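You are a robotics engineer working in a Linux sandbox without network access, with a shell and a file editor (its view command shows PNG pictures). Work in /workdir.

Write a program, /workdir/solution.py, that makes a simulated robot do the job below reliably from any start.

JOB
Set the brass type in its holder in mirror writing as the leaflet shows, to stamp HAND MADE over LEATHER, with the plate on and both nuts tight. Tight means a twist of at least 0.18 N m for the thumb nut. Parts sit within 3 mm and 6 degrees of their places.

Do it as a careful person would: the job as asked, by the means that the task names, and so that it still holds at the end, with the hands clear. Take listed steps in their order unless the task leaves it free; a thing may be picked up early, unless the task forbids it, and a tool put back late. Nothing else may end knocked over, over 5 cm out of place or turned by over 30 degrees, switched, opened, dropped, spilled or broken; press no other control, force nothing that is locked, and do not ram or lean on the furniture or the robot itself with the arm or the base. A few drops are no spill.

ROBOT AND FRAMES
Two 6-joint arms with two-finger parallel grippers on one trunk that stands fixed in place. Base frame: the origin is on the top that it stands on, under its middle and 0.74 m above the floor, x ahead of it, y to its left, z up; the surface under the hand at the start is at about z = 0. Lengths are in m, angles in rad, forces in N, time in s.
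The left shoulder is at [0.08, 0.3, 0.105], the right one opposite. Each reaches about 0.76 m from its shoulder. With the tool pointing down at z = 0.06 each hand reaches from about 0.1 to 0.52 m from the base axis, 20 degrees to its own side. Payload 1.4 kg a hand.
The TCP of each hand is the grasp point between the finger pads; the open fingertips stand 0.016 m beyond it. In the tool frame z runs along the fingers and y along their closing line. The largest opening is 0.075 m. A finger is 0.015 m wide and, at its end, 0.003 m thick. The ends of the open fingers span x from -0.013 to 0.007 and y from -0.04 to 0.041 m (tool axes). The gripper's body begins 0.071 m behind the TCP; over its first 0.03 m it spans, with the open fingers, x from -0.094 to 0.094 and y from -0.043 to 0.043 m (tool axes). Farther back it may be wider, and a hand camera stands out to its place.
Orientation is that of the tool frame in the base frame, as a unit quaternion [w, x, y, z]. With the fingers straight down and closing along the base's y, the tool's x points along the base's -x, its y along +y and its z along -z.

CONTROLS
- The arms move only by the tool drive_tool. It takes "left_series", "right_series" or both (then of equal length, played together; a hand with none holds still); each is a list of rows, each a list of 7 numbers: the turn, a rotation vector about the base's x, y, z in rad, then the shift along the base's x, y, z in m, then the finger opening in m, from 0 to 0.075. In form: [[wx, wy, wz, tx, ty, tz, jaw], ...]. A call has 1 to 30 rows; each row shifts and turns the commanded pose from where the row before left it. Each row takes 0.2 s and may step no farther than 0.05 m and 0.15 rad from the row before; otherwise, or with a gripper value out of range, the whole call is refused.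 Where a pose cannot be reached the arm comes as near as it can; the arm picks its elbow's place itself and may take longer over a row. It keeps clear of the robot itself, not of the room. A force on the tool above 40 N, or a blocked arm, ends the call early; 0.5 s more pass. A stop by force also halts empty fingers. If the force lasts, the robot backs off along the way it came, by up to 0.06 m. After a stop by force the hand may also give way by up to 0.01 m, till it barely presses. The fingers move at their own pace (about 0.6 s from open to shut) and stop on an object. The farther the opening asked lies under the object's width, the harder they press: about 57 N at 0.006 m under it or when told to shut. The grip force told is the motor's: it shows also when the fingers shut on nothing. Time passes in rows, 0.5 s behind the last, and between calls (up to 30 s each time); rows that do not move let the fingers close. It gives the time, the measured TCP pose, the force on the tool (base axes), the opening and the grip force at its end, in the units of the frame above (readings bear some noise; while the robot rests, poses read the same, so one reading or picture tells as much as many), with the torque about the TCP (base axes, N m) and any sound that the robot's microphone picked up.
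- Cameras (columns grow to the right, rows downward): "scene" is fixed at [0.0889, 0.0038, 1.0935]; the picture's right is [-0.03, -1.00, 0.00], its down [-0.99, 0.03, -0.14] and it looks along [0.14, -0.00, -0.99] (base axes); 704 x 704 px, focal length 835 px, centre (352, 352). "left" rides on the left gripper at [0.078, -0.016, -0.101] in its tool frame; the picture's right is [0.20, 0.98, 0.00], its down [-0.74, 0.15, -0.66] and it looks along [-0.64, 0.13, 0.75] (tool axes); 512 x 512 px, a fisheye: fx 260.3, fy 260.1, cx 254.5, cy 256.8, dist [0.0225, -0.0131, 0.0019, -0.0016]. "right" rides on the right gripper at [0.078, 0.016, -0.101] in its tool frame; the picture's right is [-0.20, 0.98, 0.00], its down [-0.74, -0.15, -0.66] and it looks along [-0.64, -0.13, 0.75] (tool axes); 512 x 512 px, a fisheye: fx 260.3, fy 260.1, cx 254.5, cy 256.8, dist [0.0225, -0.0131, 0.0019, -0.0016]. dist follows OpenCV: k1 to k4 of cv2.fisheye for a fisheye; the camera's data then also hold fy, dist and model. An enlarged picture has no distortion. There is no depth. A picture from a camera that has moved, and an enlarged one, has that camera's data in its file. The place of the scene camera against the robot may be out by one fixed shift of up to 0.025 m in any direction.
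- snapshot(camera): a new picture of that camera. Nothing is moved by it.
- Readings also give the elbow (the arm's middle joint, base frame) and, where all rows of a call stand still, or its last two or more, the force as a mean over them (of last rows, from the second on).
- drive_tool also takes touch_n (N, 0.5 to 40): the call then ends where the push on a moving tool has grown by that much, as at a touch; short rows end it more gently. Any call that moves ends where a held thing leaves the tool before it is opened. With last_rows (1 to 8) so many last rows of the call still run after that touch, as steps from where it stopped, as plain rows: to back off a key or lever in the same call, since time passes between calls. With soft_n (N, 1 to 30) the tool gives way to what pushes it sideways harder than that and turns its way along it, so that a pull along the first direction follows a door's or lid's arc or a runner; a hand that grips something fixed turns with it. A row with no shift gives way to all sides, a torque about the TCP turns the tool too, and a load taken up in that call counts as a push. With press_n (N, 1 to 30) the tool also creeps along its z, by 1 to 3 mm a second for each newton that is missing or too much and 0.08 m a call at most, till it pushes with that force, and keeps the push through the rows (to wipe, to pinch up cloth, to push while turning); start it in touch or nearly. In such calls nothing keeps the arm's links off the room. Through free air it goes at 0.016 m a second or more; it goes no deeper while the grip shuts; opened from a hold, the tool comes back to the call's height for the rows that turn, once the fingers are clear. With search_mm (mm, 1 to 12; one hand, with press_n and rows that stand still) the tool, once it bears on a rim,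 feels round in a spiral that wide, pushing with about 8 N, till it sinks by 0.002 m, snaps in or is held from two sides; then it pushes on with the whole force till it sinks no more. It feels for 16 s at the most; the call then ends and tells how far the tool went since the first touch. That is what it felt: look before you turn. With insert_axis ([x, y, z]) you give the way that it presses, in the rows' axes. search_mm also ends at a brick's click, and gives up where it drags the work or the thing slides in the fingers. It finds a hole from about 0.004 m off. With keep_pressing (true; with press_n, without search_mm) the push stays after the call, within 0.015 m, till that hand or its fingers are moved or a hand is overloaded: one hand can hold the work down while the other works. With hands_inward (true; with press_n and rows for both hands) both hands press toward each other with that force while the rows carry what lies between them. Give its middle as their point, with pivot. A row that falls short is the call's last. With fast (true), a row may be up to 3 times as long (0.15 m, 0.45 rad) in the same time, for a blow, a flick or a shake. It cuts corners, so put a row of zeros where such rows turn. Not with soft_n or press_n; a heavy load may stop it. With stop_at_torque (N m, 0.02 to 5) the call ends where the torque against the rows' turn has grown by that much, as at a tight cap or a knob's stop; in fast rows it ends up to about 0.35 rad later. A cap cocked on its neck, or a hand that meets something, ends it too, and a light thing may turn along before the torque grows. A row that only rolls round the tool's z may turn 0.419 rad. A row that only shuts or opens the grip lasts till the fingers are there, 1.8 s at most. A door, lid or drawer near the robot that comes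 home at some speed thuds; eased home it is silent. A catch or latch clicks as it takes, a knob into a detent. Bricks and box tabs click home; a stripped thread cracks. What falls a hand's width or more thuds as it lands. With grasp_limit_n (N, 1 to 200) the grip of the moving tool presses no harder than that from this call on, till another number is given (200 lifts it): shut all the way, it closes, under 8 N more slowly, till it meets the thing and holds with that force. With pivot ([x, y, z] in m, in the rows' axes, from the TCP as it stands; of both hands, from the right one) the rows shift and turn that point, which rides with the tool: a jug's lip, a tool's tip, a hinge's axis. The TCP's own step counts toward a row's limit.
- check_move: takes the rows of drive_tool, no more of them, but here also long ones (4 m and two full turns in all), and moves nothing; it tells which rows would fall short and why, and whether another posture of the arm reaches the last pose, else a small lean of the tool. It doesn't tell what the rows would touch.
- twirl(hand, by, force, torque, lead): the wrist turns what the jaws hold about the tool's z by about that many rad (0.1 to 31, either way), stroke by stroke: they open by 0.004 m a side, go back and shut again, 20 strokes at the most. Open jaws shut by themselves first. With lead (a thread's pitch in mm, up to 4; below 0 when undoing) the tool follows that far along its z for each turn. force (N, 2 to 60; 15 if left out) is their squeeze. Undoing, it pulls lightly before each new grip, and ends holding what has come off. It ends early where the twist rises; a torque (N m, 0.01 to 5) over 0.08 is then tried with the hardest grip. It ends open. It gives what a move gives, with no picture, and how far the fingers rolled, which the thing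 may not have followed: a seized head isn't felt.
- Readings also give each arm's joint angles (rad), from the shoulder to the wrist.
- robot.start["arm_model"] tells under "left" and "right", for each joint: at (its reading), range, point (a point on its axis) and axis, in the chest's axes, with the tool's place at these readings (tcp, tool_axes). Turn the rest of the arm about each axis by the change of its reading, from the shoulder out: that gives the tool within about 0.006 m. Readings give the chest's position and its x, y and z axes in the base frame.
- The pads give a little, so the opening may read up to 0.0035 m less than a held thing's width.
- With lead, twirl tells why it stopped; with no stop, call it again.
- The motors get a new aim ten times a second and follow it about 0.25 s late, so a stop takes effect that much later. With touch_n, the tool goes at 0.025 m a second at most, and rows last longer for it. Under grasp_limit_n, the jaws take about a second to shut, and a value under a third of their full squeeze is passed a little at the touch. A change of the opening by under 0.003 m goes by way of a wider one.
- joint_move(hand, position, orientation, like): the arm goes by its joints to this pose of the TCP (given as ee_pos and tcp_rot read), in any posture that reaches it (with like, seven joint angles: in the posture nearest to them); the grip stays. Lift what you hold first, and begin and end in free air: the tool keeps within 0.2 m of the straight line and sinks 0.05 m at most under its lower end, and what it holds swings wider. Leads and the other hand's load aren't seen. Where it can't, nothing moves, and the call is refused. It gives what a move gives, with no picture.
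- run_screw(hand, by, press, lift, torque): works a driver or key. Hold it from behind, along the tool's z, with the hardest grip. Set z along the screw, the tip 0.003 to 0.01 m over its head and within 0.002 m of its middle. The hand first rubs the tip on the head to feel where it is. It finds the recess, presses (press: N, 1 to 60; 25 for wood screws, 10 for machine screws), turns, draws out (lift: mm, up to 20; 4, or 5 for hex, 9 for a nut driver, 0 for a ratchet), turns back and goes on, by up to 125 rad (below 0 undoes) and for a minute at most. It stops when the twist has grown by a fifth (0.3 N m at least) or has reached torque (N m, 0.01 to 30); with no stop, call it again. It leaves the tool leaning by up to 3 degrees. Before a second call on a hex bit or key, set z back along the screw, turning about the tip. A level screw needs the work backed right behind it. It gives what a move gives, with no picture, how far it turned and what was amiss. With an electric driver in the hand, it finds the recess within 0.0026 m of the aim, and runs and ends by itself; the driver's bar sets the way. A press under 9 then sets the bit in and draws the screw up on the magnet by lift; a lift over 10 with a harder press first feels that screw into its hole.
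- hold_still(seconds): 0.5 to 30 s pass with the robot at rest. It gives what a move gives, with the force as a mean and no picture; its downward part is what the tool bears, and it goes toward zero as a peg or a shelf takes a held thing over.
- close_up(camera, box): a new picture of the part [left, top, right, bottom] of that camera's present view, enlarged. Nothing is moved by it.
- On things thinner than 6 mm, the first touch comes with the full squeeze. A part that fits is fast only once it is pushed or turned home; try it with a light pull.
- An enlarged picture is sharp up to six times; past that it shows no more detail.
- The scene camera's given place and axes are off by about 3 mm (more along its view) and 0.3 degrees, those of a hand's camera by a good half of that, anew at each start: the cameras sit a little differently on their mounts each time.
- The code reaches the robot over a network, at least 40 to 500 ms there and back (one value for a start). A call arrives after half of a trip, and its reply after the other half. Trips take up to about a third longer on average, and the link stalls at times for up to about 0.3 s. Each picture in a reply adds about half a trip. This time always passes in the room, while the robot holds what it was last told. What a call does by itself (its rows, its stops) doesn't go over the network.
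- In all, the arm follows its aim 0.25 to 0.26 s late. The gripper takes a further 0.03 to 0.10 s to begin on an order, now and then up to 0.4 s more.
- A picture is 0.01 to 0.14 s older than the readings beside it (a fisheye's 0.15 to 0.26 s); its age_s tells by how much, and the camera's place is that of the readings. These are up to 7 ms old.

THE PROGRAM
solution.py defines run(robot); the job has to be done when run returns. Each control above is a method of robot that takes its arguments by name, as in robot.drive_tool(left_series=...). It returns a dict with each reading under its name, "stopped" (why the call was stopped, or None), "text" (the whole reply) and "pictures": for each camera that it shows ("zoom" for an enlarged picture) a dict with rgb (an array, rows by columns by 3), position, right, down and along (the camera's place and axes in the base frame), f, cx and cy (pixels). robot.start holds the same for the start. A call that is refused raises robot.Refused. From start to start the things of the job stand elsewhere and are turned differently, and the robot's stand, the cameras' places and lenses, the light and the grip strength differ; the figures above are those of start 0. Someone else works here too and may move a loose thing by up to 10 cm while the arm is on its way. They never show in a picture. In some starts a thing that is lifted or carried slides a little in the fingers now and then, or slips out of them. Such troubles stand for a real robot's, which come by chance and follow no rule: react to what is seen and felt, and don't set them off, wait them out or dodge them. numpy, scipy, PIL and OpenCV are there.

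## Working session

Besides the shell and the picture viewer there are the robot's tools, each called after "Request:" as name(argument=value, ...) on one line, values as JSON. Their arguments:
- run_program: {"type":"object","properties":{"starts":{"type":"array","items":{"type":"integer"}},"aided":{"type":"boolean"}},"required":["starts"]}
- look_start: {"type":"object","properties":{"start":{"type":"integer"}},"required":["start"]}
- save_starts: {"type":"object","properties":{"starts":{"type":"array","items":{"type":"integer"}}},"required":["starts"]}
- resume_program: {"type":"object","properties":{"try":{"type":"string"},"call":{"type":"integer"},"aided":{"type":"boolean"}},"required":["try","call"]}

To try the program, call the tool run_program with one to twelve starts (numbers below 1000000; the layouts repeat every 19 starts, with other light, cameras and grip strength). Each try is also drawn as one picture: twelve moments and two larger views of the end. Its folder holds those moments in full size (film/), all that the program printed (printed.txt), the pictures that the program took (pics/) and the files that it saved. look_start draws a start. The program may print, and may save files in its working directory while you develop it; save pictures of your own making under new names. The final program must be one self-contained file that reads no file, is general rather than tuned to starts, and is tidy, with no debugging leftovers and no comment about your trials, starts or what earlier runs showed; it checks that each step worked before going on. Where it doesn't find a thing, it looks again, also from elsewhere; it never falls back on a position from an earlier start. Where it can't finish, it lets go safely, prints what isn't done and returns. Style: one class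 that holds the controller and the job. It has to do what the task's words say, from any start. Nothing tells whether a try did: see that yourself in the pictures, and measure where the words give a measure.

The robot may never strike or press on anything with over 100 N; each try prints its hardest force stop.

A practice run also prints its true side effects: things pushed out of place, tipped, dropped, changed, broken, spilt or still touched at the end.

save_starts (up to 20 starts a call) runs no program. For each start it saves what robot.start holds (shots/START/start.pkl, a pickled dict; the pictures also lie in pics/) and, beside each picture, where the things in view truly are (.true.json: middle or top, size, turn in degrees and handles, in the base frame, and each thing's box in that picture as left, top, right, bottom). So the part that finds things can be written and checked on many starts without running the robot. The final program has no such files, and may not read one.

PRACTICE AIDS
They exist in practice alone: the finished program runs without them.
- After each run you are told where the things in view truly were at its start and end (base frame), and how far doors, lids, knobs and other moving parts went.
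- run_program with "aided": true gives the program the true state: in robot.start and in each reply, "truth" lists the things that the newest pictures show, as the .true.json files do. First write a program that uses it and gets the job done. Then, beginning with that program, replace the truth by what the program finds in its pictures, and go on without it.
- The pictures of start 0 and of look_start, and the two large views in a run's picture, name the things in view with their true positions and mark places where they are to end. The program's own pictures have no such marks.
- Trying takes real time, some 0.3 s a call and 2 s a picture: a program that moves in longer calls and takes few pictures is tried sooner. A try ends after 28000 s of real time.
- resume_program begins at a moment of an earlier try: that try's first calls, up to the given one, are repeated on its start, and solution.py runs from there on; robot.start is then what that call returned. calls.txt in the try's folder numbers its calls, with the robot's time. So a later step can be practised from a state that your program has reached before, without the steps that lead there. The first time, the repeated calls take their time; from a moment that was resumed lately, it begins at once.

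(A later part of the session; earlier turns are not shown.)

```bash
cd /workdir && cat src/e_find.py src/f_hand.py
```

```text
# ---------------------------------------------------------------- finding the parts

AT_REST = ((0.003, 0.003, 0.001), (0.8, 0.8, 6))     # the doubt (m, degrees) about a part on a known floor
FROM_HAND = ((0.004, 0.004, 0.002), (1, 1, 6))


def resting(corners, R, xy, floor):
    """The pose of a part with the turn R that stands on the floor."""
    return pose(R, (*xy[:2], floor - (corners @ R[2]).min()))


def headings(R, span, step):
    return [rz(a) @ R for a in np.radians(np.arange(0, span, step))]


def levelled(T):
    """The nearest pose with its z straight up."""
    return pose(swing(T[:3, 2], UP) @ T[:3, :3], T[:3, 3])


def beyond(T, half, points):
    """How far the points lie outside a rectangle round the pose T (below zero inside it)."""
    return (abs(apply(inv(T), points)[..., :2]) - half).max(-1)


def glyph_images(cell=0.0004, half=0.0068):
    n, images = round(2 * half / cell), {}
    for letter, outlines in OUTLINES.items():
        image = np.zeros((8 * n, 8 * n), np.float32)
        cv2.fillPoly(image, [np.round((o + half) / cell * 8).astype(np.int32) for o in outlines], 1.0)
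        images[letter] = cv2.GaussianBlur(cv2.resize(image, (n, n), interpolation=cv2.INTER_AREA), (0, 0), 0.8)
    return images


GLYPH_IMAGES = glyph_images()


def read_letter(view, T):
    """The letters that a piece's face may bear, as (likeness, letter, pose), the likeliest first."""
    found = []
    for quarter in range(4):
        turned = T @ pose(rz(quarter * np.pi / 2))
        face, _ = flatten(view, turned @ shift(z=PIECE_FACE), (-0.0078, -0.0078), (0.0079, 0.0079), 0.0004)
        found += [(float(cv2.matchTemplate(face[..., 0] + face[..., 1], glyph, cv2.TM_CCOEFF_NORMED).max()),
                   letter, turned) for letter, glyph in GLYPH_IMAGES.items()]
    return sorted(found, key=lambda f: -f[0])


def brassiness(image):
    """How much each colour is like brass, or like brass that glares (0 to 1)."""
    red, green, blue = np.moveaxis(image, -1, 0)
    yellow = np.clip(((red - blue) / (red + green + blue + 40) - 0.02) / 0.05, 0, 1) * (green > 0.6 * red)
    return np.maximum(yellow, np.clip((np.minimum(red, green) - 200) / 25, 0, 1))


def colours(view, points):
    return sample(view.smooth, pixels(view, points)[None])[0]


def brass_spots(view, low, high):
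    """The middles of the piece-sized patches of brass between two corners of the table."""
    level, cell = shift(z=0.02), 0.002
    image, shown = flatten(view, level, low, high, cell, view.blockers)
    brass = brassiness(image) * shown
    near, around = cv2.GaussianBlur(brass, (0, 0), 3), cv2.blur(brass, (41, 41))
    j, i = np.nonzero((near == cv2.dilate(near, np.ones((7, 7)))) & (near > 0.2) & (around < 0.45))
    return at_height(np.c_[i, j] * cell + low, 0.02)[np.argsort(-near[j, i])]


def brass_match(view, T):
    """How much of a piece's outline is filled with brass, and how much of the strip round it."""
    eye = view.pose[:3, 3]
    inside = apply(T, box_corners(*[np.linspace(-h, h, 5) for h in (0.0065, 0.0065, 0.0105)]))
    around = apply(T, box_corners(*[np.linspace(-h, h, 7) for h in (0.0105, 0.0115, 0.015)]))
    around = around[~hidden(placed(T, PIECES[None].solids, 0.001), 2 * around - eye, eye)]
    shown = [points[in_sight(view, points)] for points in (inside, around)]
    return [float(brassiness(colours(view, points)).mean()) if len(points) else 0.0 for points in shown]


def fit_piece(view, T, prior, width):
    """Fits a piece near the pose T, with its letter if that can be read; its score tells how well."""
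    fit = refine([view], PIECES[None], T, upright_spread(T, *prior), width)
    fit.letter, bonus = None, 0.0
    if fit.pose[:3, 2] @ unit(view.pose[:3, 3] - T[:3, 3]) > 0.35 and fit.share > 0.4:
        likeness, letter, _ = (guesses := read_letter(view, fit.pose))[0]
        bonus = 0.2 if likeness > 0.72 else -0.15
        if bonus > 0:
            fit = best_of(refine([view], PIECES[letter], B, upright_spread(B, *prior), width / 2)
                          for other, same, B in guesses[:4] if same == letter and other > likeness - 0.05)
            fit.letter = letter
    inside, outside = brass_match(view, fit.pose)
    fit.score = fit.share * min(1, inside / 0.3) * min(1, fit.count / 80) + bonus + 0.3 * (inside - 1) - 0.6 * outside
    return fit


def fit_nut(view, T, prior, width):
    """Fits a nut near the pose T; its score tells how well, and how free of colour its upper half is."""
    fit = refine([view], NUT, T, upright_spread(T, *prior), width)
    upper = apply(fit.pose, at_height(ring(0.008), 0)) + 0.003 * UP
    colour = np.median(colours(view, upper), axis=0)
    tint = float(np.ptp(colour) / (colour.sum() + 40))
    fit.letter, fit.score = None, fit.share * min(1, fit.count / 80) - 4 * max(0, tint - 0.09)
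    return fit


def floor_under(slab, points):
    return np.where(beyond(slab, SLAB_HALF, points) < 0, SLAB_TOP, 0.0)


def floors_at(view, slab, spot, margin):
    """The heights on which a small part that shows at this spot may rest."""
    return [floor for floor, way in ((0.0, -1), (SLAB_TOP, 1))
            if way * beyond(slab, SLAB_HALF, along_ray(view, spot, floor + 0.01)) < margin]


def part_at(view, kind, spot, floors, reach, prior):
    """The piece or nut at rest that shows near this spot."""
    cell = max(min(pixel_size(view, spot), 0.0007), 0.0004, reach / 40)
    best = Record(score=-1.0)
    for turns in kind.turns:
        for floor in floors:
            poses = [resting(kind.corners, R, along_ray(view, spot, floor + 0.01), floor) for R in turns]
            for _, T in search(view, kind.shape, poses, reach, cell, 2, 80):
                best = max(best, kind.fit(view, T, prior, 2 * cell), key=lambda fit: fit.score)
        if best.score > 0.85 and best.letter:
            break
    return best


def nut_spots(view, low, high):
    """The places between two corners of the table where something shows a nut's outline, as (score, place)."""
    found, bare = [], changed(view, blockers=[])
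    counts = np.ceil((high - low) / 0.09).astype(int)
    for middle in at_height((np.argwhere(np.ones(counts)) + 0.5) / counts * (high - low) + low, 0.012):
        for turns in NUT_KIND.turns:
            poses = [pose(R, middle) for R in turns]
            found += search(bare, NUT, poses, 0.05, max(0.0007, pixel_size(view, middle)), 2, 70, alone=0.011)
    return [(score, T[:3, 3]) for score, T in found if score > 0.1 and in_sight(view, T[None, :3, 3] + 0.005 * UP)[0]]


def small_parts(views, slab):
    """The pieces and the likely nuts that the views show, each between its corners low and high."""
    parts = []

    def add(view, kind, spot, reach, least):
        eye = view.pose[:3, 3]
        if not hidden([s for p in parts for s in placed(p.pose, p.kind.shape.solids, 0.003)], 2 * spot[None] - eye, eye)[0]:
            fit = part_at(view, kind, spot, floors_at(view, slab, spot, 0.006), reach, AT_REST)
            if fit.score > least and all(apart(fit.pose, p.pose) > 0.015 for p in parts):
                parts.append(Record(kind=kind, pose=fit.pose, letter=fit.letter, score=fit.score, view=view))

    for view in views:
        for spot in brass_spots(view, view.low, view.high):
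            add(view, PIECE_KIND, spot, 0.014, 0.55)
    spots = [(score, spot, view) for view in views for score, spot in nut_spots(view, view.low, view.high)]
    for score, spot, view in sorted(spots, key=lambda s: -s[0])[:40]:
        add(view, NUT_KIND, spot, 0.005, 0.68)
    return parts


def find_slab(view):
    """The slab, as high or low as it seems to the camera."""
    poses = [pose(rz(np.radians(a)), (0.33, 0, SLAB_TOP + dz)) for dz in (0, -0.015, 0.015) for a in range(-110, -69)]
    return best_of(refine([view], SLAB, T, spread(0.015, (0.1, 0.1, 2)), 0.006)
                   for _, T in search(view, SLAB, poses, 0.25, 0.004))


def find_leaflet(view, slab):
    poses = [slab @ pose(rz(np.radians(a)), (0, 0.18, -SLAB_TOP)) for a in range(-15, 16)]
    return best_of(refine([view], LEAFLET, T, spread((0.02, 0.02, 0.001), (0.5, 0.2, 2)), 0.005)
                   for _, T in search(view, LEAFLET, poses, 0.15, 0.004))


def bedded(view, slab, T):
    """The holder that shows at T, as it comes to rest on the slab, the mat or both."""
    bottom = box_corners(np.linspace(-0.14, 0.14, 57), np.linspace(-0.033, 0.033, 9), (0,))
    for _ in range(2):
        T = levelled(T)
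        points = apply(T, bottom)
        plane = linprog([0, 0, 1], -at_height((points - T[:3, 3])[:, :2], 1), -floor_under(slab, points),
                        bounds=(None, None)).x
        T = pose(swing(UP, unit(np.r_[-plane[:2], 1])) @ T[:3, :3], along_ray(view, T[:3, 3], plane[2] + HOLDER_THICKNESS))
    return T


def find_long_part(view, tiles, shape, slab, height, span):
    """The fits of the holder or the plate, level or tilted."""
    fits = []
    poses = [pose(R, (*slab[:2, 3], height)) for R in headings(np.eye(3), 180, 1.5)]
    for _, T in search(changed(view, blockers=[]), shape, poses, 0.36, 0.003, 8, masks=view.blockers):
        coarse = refine([view], shape, T, spread((0.01, 0.01, 0.008), (3, 4, 2)), 0.004)
        near = [tile for tile in tiles if in_view(tile, pixels(tile, apply(coarse.pose, shape.points))).mean() > 0.15]
        for R in headings(np.eye(3), span, 180) if near and coarse.share > 0.3 else ():
            B = coarse.pose @ pose(R)
            fits.append(refine(near, shape, B, spread((0.01, 0.01, 0.005), (3, 4, 2)), 0.0015))
            fits[-1].views = near
    return [fit for fit in fits if fit.count > 0.2 * len(shape.points)]


def find_near(view, shape, T, metres, degrees, tries):
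    """A large part that is about that far from the pose T."""
    guesses = np.r_[np.zeros((1, 4)), np.random.default_rng(0).normal(size=(tries, 4))]
    poses = [shift(z=metres * g[0]) @ T @ pose(turn(np.radians(degrees) * g[1:])) for g in guesses]
    cell = max(pixel_size(view, T[:3, 3]), metres / 8)
    return best_of(refine([view], shape, B, spread(metres, degrees), 2.5 * cell, T)
                   for _, B in search(view, shape, poses, 3 * metres, cell, 2 + tries // 40))


def blueness(view, T):
    """How blue the plate's middle bar is, if it has the pose T."""
    red, green, blue = colours(view, apply(T, box_corners(np.linspace(-0.1, 0.1, 15), (0,), (0,)))).T
    return float(np.median((blue - red) / (red + green + blue + 40)))


def fit_plate(view, T, prior, width):
    fit = refine([view], PLATE, T, upright_spread(T, *prior), width)
    fit.letter, fit.score = None, fit.share
    return fit
# ---------------------------------------------------------------- the hand and its grips

WIDE_OPEN, FINGERTIP = 0.075, 0.0158
PAD = np.array([0.0, 0.0, 0.0115])      # the middle of what the fingertips pinch, in the tool's frame
FRICTION = np.array([0.002, 0.003, 0.002, 0.003, 0.003, 0.003])     # how far each joint trails its command
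HOVER = 0.045                           # from how high the hand comes down on a place
LOOKOUT = 0.033                         # at what height it stops on the way, to look
GAP = 0.011                             # how much wider than a part the fingers open
PITCHES = np.radians([-29, -24, -13, 0, 7, 14, 21, 29, 37, 44, 51])         # above zero the camera's side is lowered

# One finger, shut; the rest of the hand as balls (x, y, z, radius).
FINGER = np.array([(x, y, FINGERTIP - h) for h in (0, 0.005, 0.01, 0.016, 0.024, 0.033, 0.044, 0.056)
                   for x in np.linspace(-0.005 - 0.9 * h, 0.007, 3 + int(h / 0.008))
                   for y in (0, np.interp(h, (0, 0.028, 0.065), (0.0023, 0.007, 0.022)))])
FINGER_SOLID = hull(FINGER)
PALM = np.array([(x, y, -0.066, 0.017) for x in np.linspace(-0.095, 0, 5) for y in (-0.032, 0, 0.032)]
                + [(0.08, y, -0.105, 0.03) for y in (-0.008, 0.008)] + [(0.04, 0, -0.1, 0.025)]
                + [(-0.044, 0, z, 0.04) for z in (-0.11, -0.14, -0.17)])
FLOOR = np.array([[0.0, 0.0, 1.0, 0.0]])
POLE = [cylinder(0.05, (0, 0.048)), cylinder(0.036, (0, 0.11)), box((-0.35, 0.022), (-0.025, 0.025), (0.1, 0.8))]
ARM_BASES = {side: [cylinder(0.05, (0, 0.145), (0.06, 0.3 * side))] for side in SIDE.values()}


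def finger_solids(tool, opening):
    return [(FINGER_SOLID * [1, s, 1, 1]) @ inv(tool @ shift(y=s * opening / 2)) for s in (1, -1)]


def arm_balls(arm, q, opening):
    """The hand and forearm in the world, as middles and radii."""
    places, tool = joint_frames(arm.side, q + joint_error(q, arm.error))
    finger = FINGER + [0, opening / 2, 0]
    points = np.r_[apply(tool, np.r_[finger, finger * [1, -1, 1], PALM[:, :3]]), np.linspace(places[2], places[3], 6)]
    return apply(inv(arm.from_world), points), np.r_[np.zeros(2 * len(finger)), PALM[:, 3], [0.045] * 6]


def arm_solids(arm):
    """The links of an arm where it stands."""
    places, tool = joint_frames(arm.side, arm.q)
    cube = box_corners(*[(-0.04, 0.04)] * 3)
    links = [hull(np.r_[a + cube, b + cube]) for a, b in zip(places[1:4], places[2:5])]
    return links + placed(tool, [box((-0.11, 0.11), (-0.06, 0.06), (-0.2, 0.02))])


def grips_on(kind, R):
    """The tool's poses, in the part's frame, for taking a part that rests with the turn R."""
    grips, up = [], R[2]
    lowest = (kind.corners @ up).min() + kind.floor_gap
    for axis, width, pinch, doubt in kind.holds:
        for y, pitch in itertools.product((axis, -axis), PITCHES) if abs(axis @ up) < 0.3 else ():
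            z = -unit(up - y * (y @ up))
            tool = np.c_[np.cross(y, z), y, z] @ ry(-pitch)
            T = pose(tool, pinch - tool @ PAD)
            tip = apply(T, box_corners((-0.005, 0.007), (-width / 2, width / 2), (FINGERTIP,)))
            T[:3, 3] -= z * max(0, lowest - (tip @ up).min())
            grips.append(Record(pose=T, approach=T, width=width, opening=width + GAP,
                                cost=doubt + 0.5 * (pitch - kind.best_pitch) ** 2))
            grips[-1].plain = grips[-1]
    return grips


def cramped_grips(grips, up):
    """The grips made off the middle, higher or askew; the closing fingers then square the part up."""
    found = []
    for grip, aside, higher, skew, lean in itertools.product(grips, (0, 0.004, -0.004), (0, 0.003),
                                                             (0, 0.3, -0.3), (0, 0.28, -0.28)):
        level = np.cross(grip.pose[:3, 1], up)
        T = shift(*aside * level + higher * up) @ grip.pose
        pad = shift(*apply(T, PAD))
        found.append(changed(grip, pose=T, approach=pad @ pose(turn(skew * up) @ turn(lean * level)) @ inv(pad) @ T,
                             opening=grip.opening + 0.008 * (abs(skew) + abs(lean)),
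                             cost=grip.cost + 60 * (abs(aside) + higher) + abs(skew) + 1.5 * abs(lean)))
    return found


def settings_down(kind, stage, grip):
    """The part's poses for letting go at a stage: level, or tipped so far that the hand need not lean too much."""
    tool = stage.pose[:3, :3] @ grip[:3, :3]
    if abs(tool[2, 1]) > 0.25:
        return []
    pitch = math.atan2(-tool[2, 0], -tool[2, 2])
    most = 0.1 if stage.rest else abs(grip[:2, 1]) @ kind.tips
    tips = {pitch - min(max(pitch, low), high) for low, high in np.radians([(-20, 40), (-27, 44), (-33, 47)])}
    return [resting(kind.corners, turn(tool[:, 1] * tip) @ stage.pose[:3, :3], stage.pose[:3, 3], stage.floor)
            for tip in tips if abs(tip) < most]


def kind_of(name, shape, corners, fit, rests, spans, holds, **more):
    """A kind of part. Each hold is a closing line, the width along it, the point to pinch and a cost."""
    low, high = corners.min(0), corners.max(0)
    kind = Record(name=name, shape=shape, corners=corners, fit=fit, rests=rests, box=box(*zip(low, high)),
                  turns=[headings(R, span, 10) for R, span in zip(rests, spans)],
                  cloud=box_corners(*[np.linspace(a, b, 2 + int((b - a) / 0.014)) for a, b in zip(low, high)]),
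                  holds=[(np.array(axis, float), width, np.array(pinch), cost) for axis, width, pinch, cost in holds],
                  **more)
    kind.grips = [grips_on(kind, R) for R in rests]
    return kind


# Heights over a part's seat: at entry it first meets the holder, at inside it is surely in, at release it is let go.
# Tipped about its x or y by up to tips, it falls on to its base. The hand seats it at one of the pitches between leans.
PIECE_KIND = kind_of("piece", PIECES[None], PIECE_CORNERS, fit_piece, PIECE_RESTS, (180, 360, 360, 180),
                     [((0, 1, 0), 0.0159, (0, 0, 0.0065), 0), ((1, 0, 0), 0.0159, (0, 0, 0.0055), 0.1),
                      ((0, 0, 1), 0.0253, (0, 0, 0), 0.3)],
                     floor_gap=0.0025, best_pitch=0.2, tips=(0.5, 0.39), leans=(-0.3, 0.56),
                     entry=POCKET_DEPTH, inside=0.0058, release=0.003)
NUT_KIND = kind_of("nut", NUT, NUT_CORNERS, fit_nut, NUT_RESTS, (10, 180),
                   [((*xy, 0), 2 * NUT_RADIUS, (0, 0, 0), 0) for xy in ring(1, 12)[:6]]
                   + [((0, 0, 1), 2 * NUT_HALF, (0, 0, 0), 0.3)],
                   floor_gap=0.003, best_pitch=0.0, tips=(0.7, 0.7), leans=(-0.08, 0.08),
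                   entry=0.0085, inside=0.0095, release=0.006)
PLATE_KIND = kind_of("plate", PLATE, box_corners((-0.138, 0.138), (-0.0292, 0.0292), (-PLATE_THICKNESS, 0)),
                     fit_plate, [np.eye(3)], (180,),
                     [((0, 1, 0), 2 * PLATE_HALF[1], (x, 0, -0.002), 8 * abs(x)) for x in (0, -0.03, 0.03)],
                     floor_gap=-0.002, best_pitch=0.05, tips=(0.05, 0.05), leans=(-0.45, 0.56),
                     entry=0.0175, inside=0.0095, release=0.004)

# The seats on the holder.
PLATE_SEAT = shift(z=PLATE_THICKNESS + 0.0005)
NUT_SEATS = {stud: shift(*stud, PLATE_SEAT[2, 3] + NUT_HALF) for stud in STUDS}
PIECE_SEATS = {pocket: shift(*pocket, -POCKET_DEPTH - PIECE_BOTTOM) for pocket in POCKETS}
HALF_TURN = pose(rz(np.pi))
SAME_HALF_TURNED = ("H", "N", "*")
PIECES_IN_ALL = len(POCKETS) + 3        # the leaflet says that three are left over
MOST_FAILURES = 12
```

```bash
cd /workdir && cat src/g_motion.py src/i_plan.py
```

```text
class Trouble(Exception):
    """A step has not worked; the table has to be looked over again."""


class TypeSetter:
    """Sets the type, puts the plate on and tightens the nuts.

    The world is the scene camera's frame. Each arm is calibrated against it with its own camera,
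    and every grip and insertion is aimed from a fresh picture of that camera.
    """

    def __init__(self, robot):
        self.robot = robot
        self.arms = [Record(name=name, side=side, error=np.zeros(len(ERROR_SPREAD)), from_world=np.eye(4),
                            lead=np.zeros(6), jaw=WIDE_OPEN, held=None, parked=False, calibrated=False,
                            lens=view_of(robot.start["pictures"][name])) for name, side in SIDE.items()]
        self.take_readings(robot.start)
        for arm in self.arms:
            arm.aim, arm.mount = arm.q, inv(true_tool(arm, arm.q)) @ arm.lens.read
        self.slab = self.leaflet = self.holder = self.plate = None
        self.scene_shift = np.eye(4)
        self.parts = []             # the loose pieces and nuts
        self.filled = set()         # the pockets that hold their piece
        self.plate_on = False
        self.nuts_on = {}           # for each stud with a nut, whether that is tight
        self.unrest = 0.0           # grows with each failure, so that plans vary
        self.random = np.random.default_rng(0)

    # ------------------------------------------------------------ moving

    def take_readings(self, reply):
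        for arm in self.arms:
            R = Rotation.from_quat(np.roll(reply[arm.name + "_tcp_rot"], -1)).as_matrix()
            arm.q = joint_angles(arm.side, pose(R, reply[arm.name + "_ee_pos"]))
            arm.width = reply[arm.name + "_grip_width"]
        return reply

    def rows_for(self, arm, path, rest=1):
        """The rows that take the arm from its aim through the path, leading each joint by its friction."""
        poses = [joint_frames(arm.side, arm.aim + arm.lead)[1]]
        for q in path:
            arm.lead, arm.aim = np.clip(arm.lead + 1.5 * (q - arm.aim), -FRICTION, FRICTION), q
            poses.append(joint_frames(arm.side, q + arm.lead)[1])
        poses += poses[-1:] * rest
        return [np.r_[turn_of(B[:3, :3] @ A[:3, :3].T), B[:3, 3] - A[:3, 3], arm.jaw].tolist()
                for A, B in zip(poses, poses[1:])]

    def follow(self, arm, path, rest=1, **options):
        """Drives along a path of joint readings; tells whether it came to the end without a stop."""
        rows, arm.parked = self.rows_for(arm, path, rest), False
        for first in range(0, len(rows), 30):
            reply = self.take_readings(self.robot.drive_tool(**{arm.name + "_series": rows[first:first + 30]}, **options))
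            if arm.held and arm.jaw == 0 and arm.width < arm.held.width - 0.007:
                arm.held, arm.aim = None, arm.q
                raise Trouble("a part slipped out of the fingers")
            if reply["stopped"]:
                note("stopped", reply["stopped"], reply[arm.name + "_contact_force"])
                arm.aim = arm.q
                return False
        return True

    def move(self, arm, T, step=0.012, **options):
        """Takes the tool straight to the pose T."""
        start = true_tool(arm, arm.aim)
        way = twist_of(inv(start) @ T)
        n = math.ceil(max(np.linalg.norm(way[:3]) / step, np.linalg.norm(way[3:]) / 0.1, 1))
        first, last = readings_for(arm, start) - arm.aim, readings_for(arm, T)
        path = [readings_for(arm, start @ twist(way * k / n)) - first * (1 - k / n) for k in range(1, n)]
        return self.follow(arm, [*path, last], **options)

    @staticmethod
    def descent(arm, T, height):
        """The joint readings on a way down to that height over T that ends with each joint moving one set way.

        So the joints' friction leaves the same offset each time, and a measured miss can be aimed off.
        """
        heights = np.linspace(HOVER - 0.008, height, 2 + int((HOVER - 0.008 - height) / 0.011))
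        top, *path = [readings_for(arm, shift(z=z) @ T) for z in (HOVER, *heights)]
        way = np.where(top - path[0] > -0.002, 1, -1)
        return [path[0] + way * np.maximum(abs(top - path[0]), 0.014), *path]

    def hover(self, arm, T, opening=None):
        """Brings the hand over the pose T, to where it can look."""
        top, *path = self.descent(arm, T, LOOKOUT)
        self.travel(arm, top, opening, path)
        arm.aim = arm.q

    def come_down(self, arm, T, height=0.0):
        """Draws straight up from close by and comes down anew, to that height over the pose T."""
        path, here = self.descent(arm, T, height), true_tool(arm, arm.aim)
        rise = max(0.0, T[2, 3] + LOOKOUT - here[2, 3])
        up = [readings_for(arm, shift(z=z) @ here) for z in np.linspace(0, rise, 1 + int(rise / 0.01))[1:]]
        if not self.follow(arm, up + self.joint_path(arm, [[arm.aim, *up][-1], path[0]]) + path[1:]):
            raise Trouble("the hand was stopped on its way down")

    def lift(self, arm, height, step=0.012):
        if not self.move(arm, shift(z=height) @ true_tool(arm, arm.aim), step):
            raise Trouble("the hand was stopped as it rose")

    def grip(self, arm, opening):
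        arm.jaw = opening
        self.follow(arm, [], rest=2)

    @staticmethod
    def joint_path(arm, corners):
        """Joint readings from corner to corner, in steps that a row can take."""
        path = []
        for a, b in zip(corners, corners[1:]):
            poses = [joint_frames(arm.side, q)[1] for q in np.linspace(a, b, 7)]
            steps = np.array([twist_of(inv(A) @ B) for A, B in zip(poses, poses[1:])]).reshape(-1, 2, 3)
            n = math.ceil(6 * (np.linalg.norm(steps, axis=2) / (0.033, 0.125)).max())
            path += list(np.linspace(a, b, n + 1)[1:])
        return path

    @staticmethod
    def raised(arm, q, rise, pull):
        """The joint readings with the tool higher and drawn in toward the arm's base."""
        inward = min(pull, max(0.0, math.hypot(*joint_frames(arm.side, q)[1][:2, 3] - (0.06, 0.3 * arm.side)) - 0.25))
        T = shift(-inward * math.cos(q[0]), -inward * math.sin(q[0]), rise) @ joint_frames(arm.side, q)[1]
        return np.clip(joint_angles(arm.side, T), np.maximum(LOWEST + 0.1, [-9, -9, -0.9, -9, -9, -9]), HIGHEST - 0.1)

    def travel(self, arm, goal, opening=None, onward=()):
        """Goes to the joint readings goal by the way that keeps best clear of everything, and on through more."""
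        room, start = self.obstacles(arm), arm.q
        arm.aim, arm.jaw = start, arm.jaw if opening is None else opening
        width = arm.width if arm.held else max(arm.jaw, arm.width)
        ways = []
        for rise, pull in ((0, 0), (0.035, 0), (0.07, 0.04), (0.12, 0.1)):
            over = [self.raised(arm, q, rise, pull) for q in (start, goal)] if rise else []
            path = self.joint_path(arm, [start, *over, goal]) or [goal]
            free = np.array([self.clearance(arm, q, width, room, arm.held) for q in
                             np.r_[path, (np.r_[[start], path][:-1] + path) / 2]])
            ways.append((100 * (np.maximum(0.022 - free, 0) ** 2).sum() + 0.2 * rise, free.min(), path))
        _, least, path = min(ways, key=lambda way: way[0])
        note("travel", arm.name, len(path), "least %.3f" % least)
        if least < min(0.0, self.clearance(arm, start, width, room, arm.held)) - 0.002:
            raise Trouble("there is no free way for the hand")
        if not self.follow(arm, [*path, *onward]) or apart(true_tool(arm, arm.q), true_tool(arm, arm.aim)) > 0.02:
            raise Trouble("the hand did not get where it was sent")

    @staticmethod
    def parking(arm):
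        heading = 1.8 * arm.side
        place = (0.06 + 0.37 * math.cos(heading), 0.3 * arm.side + 0.37 * math.sin(heading), 0.12)
        return joint_angles(arm.side, pose(rz(heading) @ ry(-0.3) @ DOWN, place))

    def swing_aside(self):
        """Takes both arms from where they start out to the sides."""
        paths = [self.joint_path(arm, [arm.q, self.parking(arm)]) for arm in self.arms]
        count = max(map(len, paths))
        self.take_readings(self.robot.drive_tool(**{arm.name + "_series": self.rows_for(arm, path, count - len(path))
                                                    for arm, path in zip(self.arms, paths)}))
        for arm in self.arms:
            arm.parked = True

    def park(self, but=None):
        """Takes the arms, but for that one, out to the sides."""
        for arm in self.arms:
            if arm is not but and not arm.parked:
                self.travel(arm, self.parking(arm))
                arm.parked = True

    # ------------------------------------------------------------ what is in the way

    def mounted(self):
        """The solids of what has been put on the holder, in its frame."""
        solids = [s for pocket in self.filled for s in placed(PIECE_SEATS[pocket], PIECES[None].solids)]
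        solids += placed(PLATE_SEAT, [PLATE_KIND.box]) * self.plate_on
        return solids + [s for stud in self.nuts_on for s in placed(NUT_SEATS[stud], [NUT_KIND.box])]

    def stands(self):
        """The solids of the arms' bases and of the pole between them."""
        bases = [s for arm in self.arms for s in placed(inv(arm.from_world), ARM_BASES[arm.side])]
        return bases + placed(shift(*np.mean([arm.error[BASE_ERROR][:2] for arm in self.arms], axis=0)), POLE)

    def solids(self, without=None):
        """All that stands on the table, apart from the arms and that part."""
        loose = [part for part in self.parts + [self.plate] * (not self.plate_on) if part and part is not without]
        solids = self.stands() + placed(self.slab, SLAB.solids) + placed(self.leaflet, LEAFLET.solids)
        solids += placed(self.holder, HOLDER.solids + self.mounted()) if self.holder is not None else []
        return solids + [s for part in loose for s in placed(part.pose, [part.kind.box])]

    def obstacles(self, arm=None, without=None):
        without = arm.held.part if arm and arm.held else without
        return stacked([FLOOR] + self.solids(without) + placed(self.slab, BARS))

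    @staticmethod
    def clearance(arm, q, opening, room, held=None):
        """How far the arm, and what it holds, is from the nearest obstacle."""
        points, radii = arm_balls(arm, q, opening)
        least = (gaps(room, points) - radii).min()
        if held:
            least = min(least, gaps(room, apply(true_tool(arm, q) @ held.pose, held.part.kind.cloud)).min())
        return float(least)

    # ------------------------------------------------------------ planning

    def seats(self, part):
        """The free seats on the holder that the part may take, as (place, pose)."""
        if part.kind is PLATE_KIND:
            return [(None, PLATE_SEAT), (None, PLATE_SEAT @ HALF_TURN)]
        if part.kind is NUT_KIND:
            return [(stud, seat @ pose(R)) for stud, seat in NUT_SEATS.items() if stud not in self.nuts_on
                    for R in headings(np.eye(3), 360, 30)]
        turns = [np.eye(4)] + [HALF_TURN] * (part.letter in SAME_HALF_TURNED)
        free = [pocket for pocket, letter in POCKETS.items() if pocket not in self.filled and part.letter in (letter, None)]
        return [(pocket, PIECE_SEATS[pocket] @ T) for pocket in free[:3] for T in turns]

    def stages(self, part):
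        """The ways of putting the part down, at the freest spot of each zone of the table."""
        kind = part.kind
        local = box_corners(np.arange(-0.32, 0.321, 0.01), np.arange(-0.23, 0.1, 0.01), (0,))
        cells = apply(self.slab, local)
        cells[:, 2] = floor_under(self.slab, cells)
        things = [s for s in self.solids(part) if distance([s], apply(self.slab, (0, 0, -0.006))) > 0]
        room = stacked(things + placed(self.slab, BARS))
        free = np.minimum(gaps(room, cells + 0.011 * UP), abs(beyond(self.slab, SLAB_HALF, cells)) + 0.012)
        worth = np.minimum(free, 0.06) - 0.05 * np.linalg.norm(cells - self.holder[:3, 3], axis=1)
        worth += self.unrest * 0.02 * self.random.random(len(cells))
        zones = (local[:, 0] + 0.325) // 0.13 * 2 + (local[:, 1] > -SLAB_HALF[1])
        best = [np.argmax(np.where(zones == zone, worth, -1)) for zone in np.unique(zones)]
        radius = np.linalg.norm(kind.corners[:, :2], axis=1).max()
        return [Record(pose=resting(kind.corners, R, cells[k], cells[k, 2]), rest=rest, floor=cells[k, 2],
                       cost=0.5 * np.linalg.norm(cells[k] - part.pose[:3, 3]) + 0.01 / min(free[k], 0.06))
                for k in best if free[k] > radius + 0.02
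                for rest, base in enumerate(kind.rests[:3]) for R in headings(base, 360, 30)]

    def strain(self, arm, T, opening, room):
        """How near to its limits and to obstacles the arm comes on its way down to T; infinite if too near."""
        low = readings_for(arm, T)
        if leeway(low) < 0.07 or leeway(high := readings_for(arm, shift(z=HOVER) @ T)) < 0.07:
            return np.inf
        gap = np.inf
        for q in (low, 0.7 * low + 0.3 * high, high):
            if (gap := min(gap, self.clearance(arm, q, opening, room))) < 0.0005:
                return np.inf
        return 0.04 / min(leeway(low), leeway(high)) + 0.0006 / gap + self.unrest * self.random.random()

    def best_target(self, task, arm, grip, moves):
        """The cheapest place for a part in this grip: its seat, or a stage from which fewer moves seat it."""
        best, kind = Record(cost=np.inf), task.part.kind
        if moves == 1:
            for place, seat in self.seats(task.part):
                R = seat[:3, :3] @ grip.pose[:3, :3]
                if abs(R[2, 1]) < 0.2 and kind.leans[0] < math.atan2(-R[2, 0], -R[2, 2]) < kind.leans[1]:
                    T = self.holder @ shift(z=kind.release) @ seat @ grip.pose
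                    cost = max(self.strain(arm, T, grip.width + more, task.room) for more in (-0.002, 0.008))
                    best = Record(cost=cost, place=place, seat=seat) if cost < best.cost else best
            return best
        for stage in task.stages:
            known = task.costs.get(key := (id(stage), moves - 1), moves - 2)
            if stage.rest and moves == 2 or 1 + stage.cost + known >= best.cost:
                continue
            for T in settings_down(kind, stage, grip.pose):
                cost = 1 + stage.cost + 2 * angle(T[:3, 2], stage.pose[:3, 2]) ** 2
                if cost + known < best.cost:
                    cost += self.strain(arm, T @ grip.pose, grip.width + GAP, task.room)
                if cost + known < best.cost:
                    if key not in task.costs:
                        task.costs[key] = known = self.best_grip(task, stage.pose, kind.grips[stage.rest], moves - 1).cost
                    best = Record(cost=cost + known, stage=stage, pose=T, seat=None) if cost + known < best.cost else best
        return best

    def best_grip(self, task, T, grips, moves, from_here=False):
        """The cheapest grip on the part at the pose T from which that many moves seat it."""
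        best = Record(cost=np.inf)
        for grip, arm in itertools.product(sorted(grips, key=lambda grip: grip.cost), self.arms):
            key, cost = (id(grip.plain), arm.name, moves), grip.cost
            if cost + task.costs.get(key, moves - 1) >= best.cost:
                continue
            if from_here:
                cost += 0.4 * arm.parked + 0.06 * abs(readings_for(arm, T @ grip.approach) - arm.q).sum()
            cost += self.strain(arm, T @ grip.approach, grip.opening, task.room)
            if cost + moves - 1 < best.cost:
                if key not in task.costs:
                    task.costs[key] = self.best_target(task, arm, grip.plain, moves).cost
                if cost + task.costs[key] < best.cost:
                    best = Record(cost=cost + task.costs[key], part=task.part, arm=arm, grip=grip, moves=moves)
        return best

    def task_for(self, part, moves):
        return Record(part=part, room=self.obstacles(without=part), costs={}, stages=self.stages(part) if moves > 1 else [])

    def plan(self, parts):
        """The part that takes the fewest moves, with the arm and the grip for the first of them; or None."""
        for cramped, moves in itertools.product((False, True), (1, 2, 3, 4)):
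            best = Record(cost=np.inf)
            for part in sorted(parts, key=lambda part: min(apart(part.pose, true_tool(arm, arm.q)) + arm.parked
                                                           for arm in self.arms)):
                grips = grips_on(part.kind, part.pose[:3, :3])
                grips = cramped_grips(grips, part.pose[2, :3]) if cramped else grips
                best = min(best, self.best_grip(self.task_for(part, moves), part.pose, grips, moves, True),
                           key=lambda plan: plan.cost)
                if moves > 1 and best.cost < np.inf:
                    break
            if best.cost < np.inf:
                return best
        return None

    def target_for(self, arm, first=1):
        """Where the held part goes next."""
        held = arm.held
        grip = Record(pose=inv(held.pose), width=held.width)
        for moves in range(first, 5):
            best = self.best_target(self.task_for(held.part, moves), arm, grip, moves)
            if best.cost < np.inf:
                return best
        return None
```

```bash
cd /workdir && cat src/h_look.py
```

```text
    # ------------------------------------------------------------ looking

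    def picture(self, name, lens, points=None, rim=0):
        """A camera's whole view, or the part of it round the points, short of its rim, enlarged."""
        if points is None:
            return view_of(self.robot.snapshot(camera=name)["pictures"][name])
        uv = pixels(lens, points).clip(rim, lens.size - rim)
        half = max(np.ptp(uv, axis=0).max() / 2, lens.size[0] / 12 + 1)
        middle = ((uv.max(0) + uv.min(0)) / 2).clip(rim + half, lens.size - rim - half)
        corners = [int(b) for b in (*(middle - half), *(middle + half))]
        return view_of(self.robot.close_up(camera=name, box=corners)["pictures"]["zoom"])

    def look(self, arm, points=None):
        """A picture from the hand, with the fingers as all that blocks it."""
        view = self.picture(arm.name, changed(arm.lens, pose=true_camera(arm, arm.q)), points, rim=70)
        arm.q = joint_angles(arm.side, view.read @ inv(arm.mount))
        view.pose, view.tool = true_camera(arm, arm.q), true_tool(arm, arm.q)
        view.blockers = finger_solids(view.tool, arm.held.width if arm.held else arm.width)
        return view

    def among(self, view, middle, half, without=None):
        """The view with whatever stands between the camera and the place round middle as blockers."""
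        probes = middle + box_corners(*[np.linspace(-half, half, 5)] * 3)
        solids = placed(np.eye(4), self.solids(without), -0.0005)
        near = [s for s in solids if hidden(placed(np.eye(4), [s], half / 4), probes, view.pose[:3, 3]).any()]
        return changed(view, blockers=view.blockers + placed(np.eye(4), near, -0.001))

    def dressed_holder(self):
        """The holder's edges, with those of what has been put on it."""
        lines = [apply(PIECE_SEATS[pocket], loop(o, PIECE_FACE)) for pocket in self.filled for o in OUTLINES[POCKETS[pocket]]]
        lines += [apply(PLATE_SEAT, loop(o, 0)) for o in PLATE_OUTLINES if self.plate_on]
        solids = [s for pocket in self.filled for s in placed(PIECE_SEATS[pocket], PIECES[None].solids, 0.0012)]
        solids += placed(PLATE_SEAT, PLATE.solids) * self.plate_on
        solids += [s for stud in self.nuts_on for s in placed(NUT_SEATS[stud], [NUT_KIND.box], 0.002)]
        return with_edges(HOLDER, lines, 0.003, solids)

    def orient_holder(self, sightings):
        """Turns the empty holder's pose round if the gap shows in the other row."""
        votes = sum(way * refine([view], MIDDLE_POCKET, T @ half, spread(1e-4, 0.01), 0).share
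                    for view, T in sightings for way, half in ((1, np.eye(4)), (-1, HALF_TURN)))
        note("holder votes %.2f of %d" % (votes, len(sightings)))
        if votes < 0 and not self.filled:
            self.holder = self.holder @ HALF_TURN

    def scene_views(self):
        """The scene camera's whole view and enlarged tiles of the table; the first time, finds the fixed things."""
        whole = self.picture("scene", None)
        whole.pose = self.scene_shift @ whole.read
        first = self.leaflet is None
        if first:
            fit = find_slab(whole)
            if fit.share < 0.5:
                raise Trouble("the slab is not found")
            self.slab = fit.pose
        tiles, half = [], np.array([0.15, 0.12])
        for middle in box_corners((-0.19, 0.09), np.linspace(-0.44, 0.44, 5), (0,))[:, :2] + self.slab[:2, 3]:
            corners = box_corners(*zip(middle - half - 0.015, middle + half + 0.015), (0, 0.03))
            if in_view(whole, pixels(whole, box_corners(*np.linspace(middle - half, middle + half, 5).T, (0,)))).any():
                tiles.append(changed(self.picture("scene", whole, corners), low=middle - half, high=middle + half))
        if first:
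            slab = refine(tiles, SLAB, self.slab, spread(0.01, (0.2, 0.2, 2)), 0.002).pose
            self.scene_shift = shift(z=SLAB_TOP - slab[2, 3]) @ self.scene_shift
            self.slab = levelled(pose(slab[:3, :3], (*slab[:2, 3], SLAB_TOP)))
        for view in [whole, *tiles]:
            view.pose = self.scene_shift @ view.read
        if first:
            fit = find_leaflet(whole, self.slab)
            if fit.share < 0.5:
                raise Trouble("the leaflet is not found")
            self.leaflet = fit.pose
        for view in [whole, *tiles]:
            view.blockers = placed(self.leaflet, LEAFLET.solids, 0.002) + placed(self.slab, SLAB.solids, -0.002) \
                + self.stands()[:-1] + [s for arm in self.arms for s in arm_solids(arm)]
        return whole, tiles

    def find_holder(self, whole, tiles):
        shape, fits = self.dressed_holder(), []
        for fit in find_long_part(whole, tiles, shape, self.slab, 0.027, 360 if self.filled else 180):
            T = bedded(whole, self.slab, fit.pose)
            fits.append(changed(refine(fit.views, shape, T, spread((0.01, 0.01, 0.003), (0.7, 0.7, 2)), 0.0015),
                                views=fit.views))
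        fit = best_of(fits)
        note("holder", [round(f.share, 2) for f in fits])
        if fit.share < 0.5:
            raise Trouble("the holder is not found")
        before, self.holder = self.holder, bedded(whole, self.slab, fit.pose)
        if before is not None and apart(before, self.holder) < 0.01 and before[:3, 0] @ self.holder[:3, 0] < -0.99:
            self.holder = self.holder @ HALF_TURN
        elif before is None or apart(before, self.holder) >= 0.01:
            self.orient_holder([(view, fit.pose) for view in fit.views])

    def find_plate(self, whole, tiles):
        fit = best_of(fit for fit in find_long_part(whole, tiles, PLATE, self.slab, 0.027, 180)
                      if blueness(whole, fit.pose) > 0.12)
        note("plate", round(fit.share, 2))
        if fit.share < 0.55:
            return None
        T, on_bars = fit.pose, angle(fit.pose[:3, 2], UP) < 0.04 and abs(fit.pose[2, 3] - 0.025) < 0.007
        T = levelled(pose(T[:3, :3], along_ray(whole, T[:3, 3], 0.027))) if on_bars else T
        return Record(kind=PLATE_KIND, pose=T, letter=None, on_bars=on_bars)

    def survey(self):
        """Looks the whole table over."""
        self.park()
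        whole, tiles = self.scene_views()
        self.find_holder(whole, tiles)
        self.plate = self.plate if self.plate_on else self.find_plate(whole, tiles)
        for view in tiles:
            view.blockers += placed(self.holder, HOLDER.solids[:1] + self.mounted(), 0.001)
        self.parts = small_parts(tiles, self.slab)
        note("survey", self.missing(), [(p.letter or p.kind.name, p.pose[:3, 3].round(3).tolist()) for p in self.parts])
        for arm in self.arms:
            if not arm.calibrated:
                self.calibrate(arm)
        if self.missing():
            self.sweep(tiles)

    def missing(self):
        """How many of the pieces, the nuts and the plate are not accounted for."""
        loose = [part.kind.name for part in self.parts]
        return max(0, PIECES_IN_ALL - len(self.filled) - loose.count("piece")) + (self.plate is None) \
            + max(0, len(STUDS) - len(self.nuts_on) - loose.count("nut"))

    def viewpoints(self, arm, point, margin):
        """Joint readings at which the hand's camera looks down on the point, the steepest first."""
        room, found = self.obstacles(arm), []
        for lean, heading, roll in itertools.product((0.15, 0.45, 0.75), *[np.arange(8) * np.pi / 4] * 2):
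            R = rz(heading) @ ry(lean) @ DOWN @ rz(roll)
            q = readings_for(arm, pose(R, point + R @ (0.035, 0, -0.14)))
            if leeway(q) > 0.15 and self.clearance(arm, q, WIDE_OPEN, room) > margin:
                eye = true_camera(arm, q)[:3, 3]
                if (steep := unit(eye - point)[2]) > 0.6 and not hidden(self.solids(), point[None] + 0.02 * UP, eye)[0]:
                    found.append((steep, q))
        return [q for _, q in sorted(found, key=lambda f: -f[0])]

    def calibrate(self, arm):
        """Finds how far the arm truly is from its readings, from views of the holder and the plate."""
        tilt = 0.1 if self.holder[2, 2] > 0.9999 else 0.5
        marks = [Record(shape=self.dressed_holder(), pose=self.holder, cov=spread((0.001, 0.001, 0.0005), (tilt, tilt, 0.2)))]
        if self.plate and self.plate.on_bars and not self.plate_on:
            marks.append(Record(shape=PLATE, pose=self.plate.pose, cov=spread((0.0015, 0.0015, 0.0007), 0.25)))
        places = [apply(mark.pose, (x, 0, 0)) for mark in marks for x in (0, -0.08, 0.08)]
        options = [q for place in places for q in self.viewpoints(arm, place, 0.045)]
        views, sightings, agree = [], [], []

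        def sighted(view, *doubt):
            found = []
            for k, mark in enumerate(marks):
                view.pose = true_camera(arm, view.q)
                fit = find_near(view, mark.shape, mark.pose, *doubt)
                note("cal", arm.name, k, "share %.2f" % fit.share, getattr(fit, "count", 0), (twist_of(inv(mark.pose) @ fit.pose) * MMDEG).round(1) if fit.share else "")
                if fit.share > 0.65 and fit.count > 150:
                    found.append((view.q, k, changed(fit, pose=inv(view.pose) @ fit.pose, view=view)))
            return found

        self.park(but=arm)
        while options and len(views) < 12 and len({id(q) for (q, _, _), good in zip(sightings, agree) if good}) < 6:
            self.travel(arm, max(options, key=lambda q: min(np.linalg.norm((q - view.q) * (2, 2, 2, 1, 1, 0.7))
                                                            for view in views)) if views else options[0], WIDE_OPEN)
            views.append(changed(self.look(arm), q=arm.q))
            views[-1].blockers += placed(self.leaflet, LEAFLET.solids) + self.stands()[:-1]
            shot("cal", views[-1], [])
            sightings += sighted(views[-1], *((0.018, 3.5, 200) if sum(agree) < 6 else (0.008, 2, 80)))
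            agree = solve_arm(arm, marks, sightings)
        sightings = [sighting for view in views for sighting in sighted(view, 0.003, 0.7, 10)]
        agree = solve_arm(arm, marks, sightings)
        note("calibrated", np.array(agree, int), (arm.error * 1000).round(0))
        if len({id(q) for (q, _, _), good in zip(sightings, agree) if good}) < 4:
            arm.error, arm.from_world = np.zeros_like(arm.error), np.eye(4)
            raise Trouble(f"the {arm.name} arm is not calibrated")
        self.orient_holder([(fit.view, fit.view.pose @ fit.pose) for _, k, fit in sightings if k == 0])
        arm.calibrated = True

    def sweep(self, views):
        """Looks with the hands' cameras at the places that these views do not show, till nothing is missing."""
        cells = apply(self.slab, box_corners(np.arange(-0.5, 0.51, 0.025), np.arange(-0.3, 0.23, 0.025), (0,)))
        cells[:, 2] = floor_under(self.slab, cells) + 0.008
        cells = cells[(distance(self.solids(), cells) > 0.005) & (cells[:, 0] > 0.0)]

        def unseen(view, points):
            inside = ((points[:, :2] > view.low) & (points[:, :2] < view.high)).all(1)
            clear = [in_sight(view, points + d) for d in box_corners((-0.01, 0.01), (-0.01, 0.01), (0.004,))]
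            return points[~(inside & np.all(clear, axis=0))]

        for view in views:
            cells = unseen(view, cells)
        for _ in range(40):
            if not len(cells) or not self.missing():
                break
            likely = np.exp(-np.maximum(beyond(self.slab, SLAB_HALF, cells) - 0.05, 0) / 0.03)
            near = np.linalg.norm(cells[:, None] - cells, axis=2) < 0.07
            current = next((arm.side for arm in self.arms if not arm.parked), 0)
            k = np.argmax(near @ likely * np.where(cells[:, 1] * current < 0, 0.4, 1))
            arm = self.arms[0 if cells[k, 1] > 0 else 1]
            options, middle, before = self.viewpoints(arm, cells[k], 0.025), cells[k], len(cells)
            if options:
                self.park(but=arm)
                self.travel(arm, options[0], WIDE_OPEN)
                view = self.look(arm, middle + at_height(ring(0.095), 0.01))
                view = changed(self.among(view, middle, 0.1), low=middle[:2] - 0.09, high=middle[:2] + 0.09)
                found = [part for part in small_parts([view], self.slab)
                         if all(apart(part.pose, known.pose) > 0.016 for known in self.parts)]
                self.parts += found
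                note("sweep", middle.round(3), len(cells), [(p.letter or p.kind.name, p.pose[:3, 3].round(3).tolist()) for p in found])
                shot("sweep", view, [(p.kind.shape, p.pose) for p in found])
                cells = unseen(view, cells)
            cells = cells[np.linalg.norm(cells - middle, axis=1) > 0.03]

    def relocate(self, arm, part):
        """Finds a loose part anew from close by; gives how much higher than its floor it seems to the arm."""
        kind, before = part.kind, part.pose
        if kind is PLATE_KIND:
            fit = find_near(view := self.look(arm), PLATE, before, 0.006, 1.5, 40)
            fit.score, fit.letter = fit.share, None
        else:
            middle = before[:3, 3]
            view = self.among(self.look(arm, middle + box_corners(*[(-0.024, 0.024)] * 3)), middle, 0.03, part)
            fit = part_at(view, kind, middle, floors_at(view, self.slab, middle, 0.014), 0.016, FROM_HAND)
        note("relocate", part.letter, getattr(fit, "letter", 0), "score %.2f" % fit.score, (twist_of(inv(before) @ fit.pose) * MMDEG).round(1) if fit.score > 0 else "")
        shot("rel", view, [(PIECES[fit.letter] if kind is PIECE_KIND else kind.shape, fit.pose)] if fit.score > 0 else [])
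        if fit.score < 0.55:
            raise Trouble(f"a {kind.name} is not where it was")
        part.pose = fit.pose
        if kind is PLATE_KIND:
            return 0.0
        if part.letter and not fit.letter and angle(before[:3, 2], fit.pose[:3, 2]) < 0.5:
            part.pose = fit.pose @ (HALF_TURN if before[:3, 1] @ fit.pose[:3, 1] < 0 else np.eye(4))
        else:
            part.letter = fit.letter
        lowest = apply(part.pose, kind.corners)[:, 2].min()
        above = lowest - min((0.0, SLAB_TOP), key=lambda floor: abs(lowest - floor))
        part.pose = shift(z=-above) @ part.pose
        return above

    def fit_held(self, arm, view):
        """Measures how the part sits in the fingers, unless it still shows where it was measured."""
        held, part = arm.held, arm.held.part
        shape = PIECES[part.letter] if part.kind is PIECE_KIND else part.kind.shape
        upright = pose(DOWN)
        near = in_frame(view, upright @ inv(view.tool))
        T, doubt = upright @ held.pose, ((0.003, 0.002, 0.003), (1, 4, 1))
        if held.share:
            fit = refine([near], shape, T, upright_spread(T, 0.00008, 0.2), 0)
            note("same %.2f of %.2f" % (fit.share, held.share), (twist_of(inv(T) @ fit.pose) * MMDEG).round(2))
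            if fit.share > held.share - 0.15:
                return
        sight = unit(T[:3, 3] - near.pose[:3, 3])
        fit = refine([near], shape, T, upright_spread(T, *doubt), 0.0012)
        if fit.share < 0.75:
            pad = shift(*DOWN @ PAD)
            poses = [shift(z=dz) @ pad @ pose(ry(a)) @ inv(pad) @ T for dz in (0, -0.003, 0.003, -0.007)
                     for a in np.radians(np.arange(-36, 37, 4 if part.kind is PLATE_KIND else 6))]
            fit = best_of([fit] + [refine([near], shape, B, upright_spread(B, *doubt), 0.0012) for _, B in
                                   search(near, shape, poses, 0.012, max(0.0004, pixel_size(near, T[:3, 3])), 5)])
        fit = best_of(refine([near], shape, shift(*depth * sight) @ fit.pose, upright_spread(T, *doubt), 0.0003)
                      for depth in (0, -0.002, 0.002))
        note("held share %.2f n %d" % (fit.share, fit.count), (twist_of(inv(held.pose) @ inv(upright) @ fit.pose) * MMDEG).round(2), "y %.2f" % (1000 * fit.pose[1, 3]))
        if fit.share < 0.5:
            shot("heldbad", view, [(shape, view.tool @ held.pose)])
            raise Trouble(f"the {part.kind.name} is not seen in the fingers")
        held.pose, held.share = inv(upright) @ fit.pose, fit.share

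    def inspect(self, arm):
        """Looks at the part that has been picked up, and reads its letter where the face shows."""
        held, part = arm.held, arm.held.part
        T = true_tool(arm, arm.q) @ held.pose
        view = self.look(arm, None if part.kind is PLATE_KIND else T[:3, 3] + box_corners(*[(-0.02, 0.02)] * 3))
        self.fit_held(arm, view)
        T = view.tool @ held.pose
        shot("held", view, [(PIECES[part.letter] if part.kind is PIECE_KIND else part.kind.shape, T)])
        if part.kind is PIECE_KIND and T[:3, 2] @ unit(view.pose[:3, 3] - T[:3, 3]) > 0.35:
            likeness, letter, turned = read_letter(view, T)[0]
            note("held letter", part.letter, letter, "%.2f" % likeness)
            if likeness > 0.75 and abs(turned[:3, 0] @ T[:3, 0]) > 0.9:
                part.letter, held.pose = letter, inv(view.tool) @ turned

    def fit_holder(self, view):
        fit = find_near(view, self.dressed_holder(), self.holder, 0.003, 0.7, 8)
        note("holder share %.2f" % fit.share, getattr(fit, "count", 0), (twist_of(inv(self.holder) @ fit.pose) * MMDEG).round(2) if fit.share else "")
        if fit.share < 0.5:
            shot("holderbad", view, [(self.dressed_holder(), self.holder)])
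            raise Trouble("the holder is not where it was")
        self.holder = fit.pose

    def sight(self, arm, seat):
        """Measures the held part and the holder in one picture; gives the part's pose over its seat."""
        held, part = arm.held, arm.held.part
        middle = (true_tool(arm, arm.q) @ held.pose)[:3, 3]
        points = np.r_[middle + box_corners(*[(-0.016, 0.016)] * 3),
                       apply(self.holder, seat[:3, 3] * (1, 1, 0) + at_height(ring(0.042), 0))]
        view = self.look(arm, None if part.kind is PLATE_KIND else points)
        self.fit_held(arm, view if part.kind is PLATE_KIND else self.among(view, middle, 0.02, part))
        T = view.tool @ held.pose
        self.fit_holder(changed(view, blockers=view.blockers + placed(T, part.kind.shape.solids, 0.0007)))
        shot("sight", view, [(PIECES[part.letter] if part.kind is PIECE_KIND else part.kind.shape, T), (self.dressed_holder(), self.holder)])
        return inv(self.holder @ seat) @ T
```

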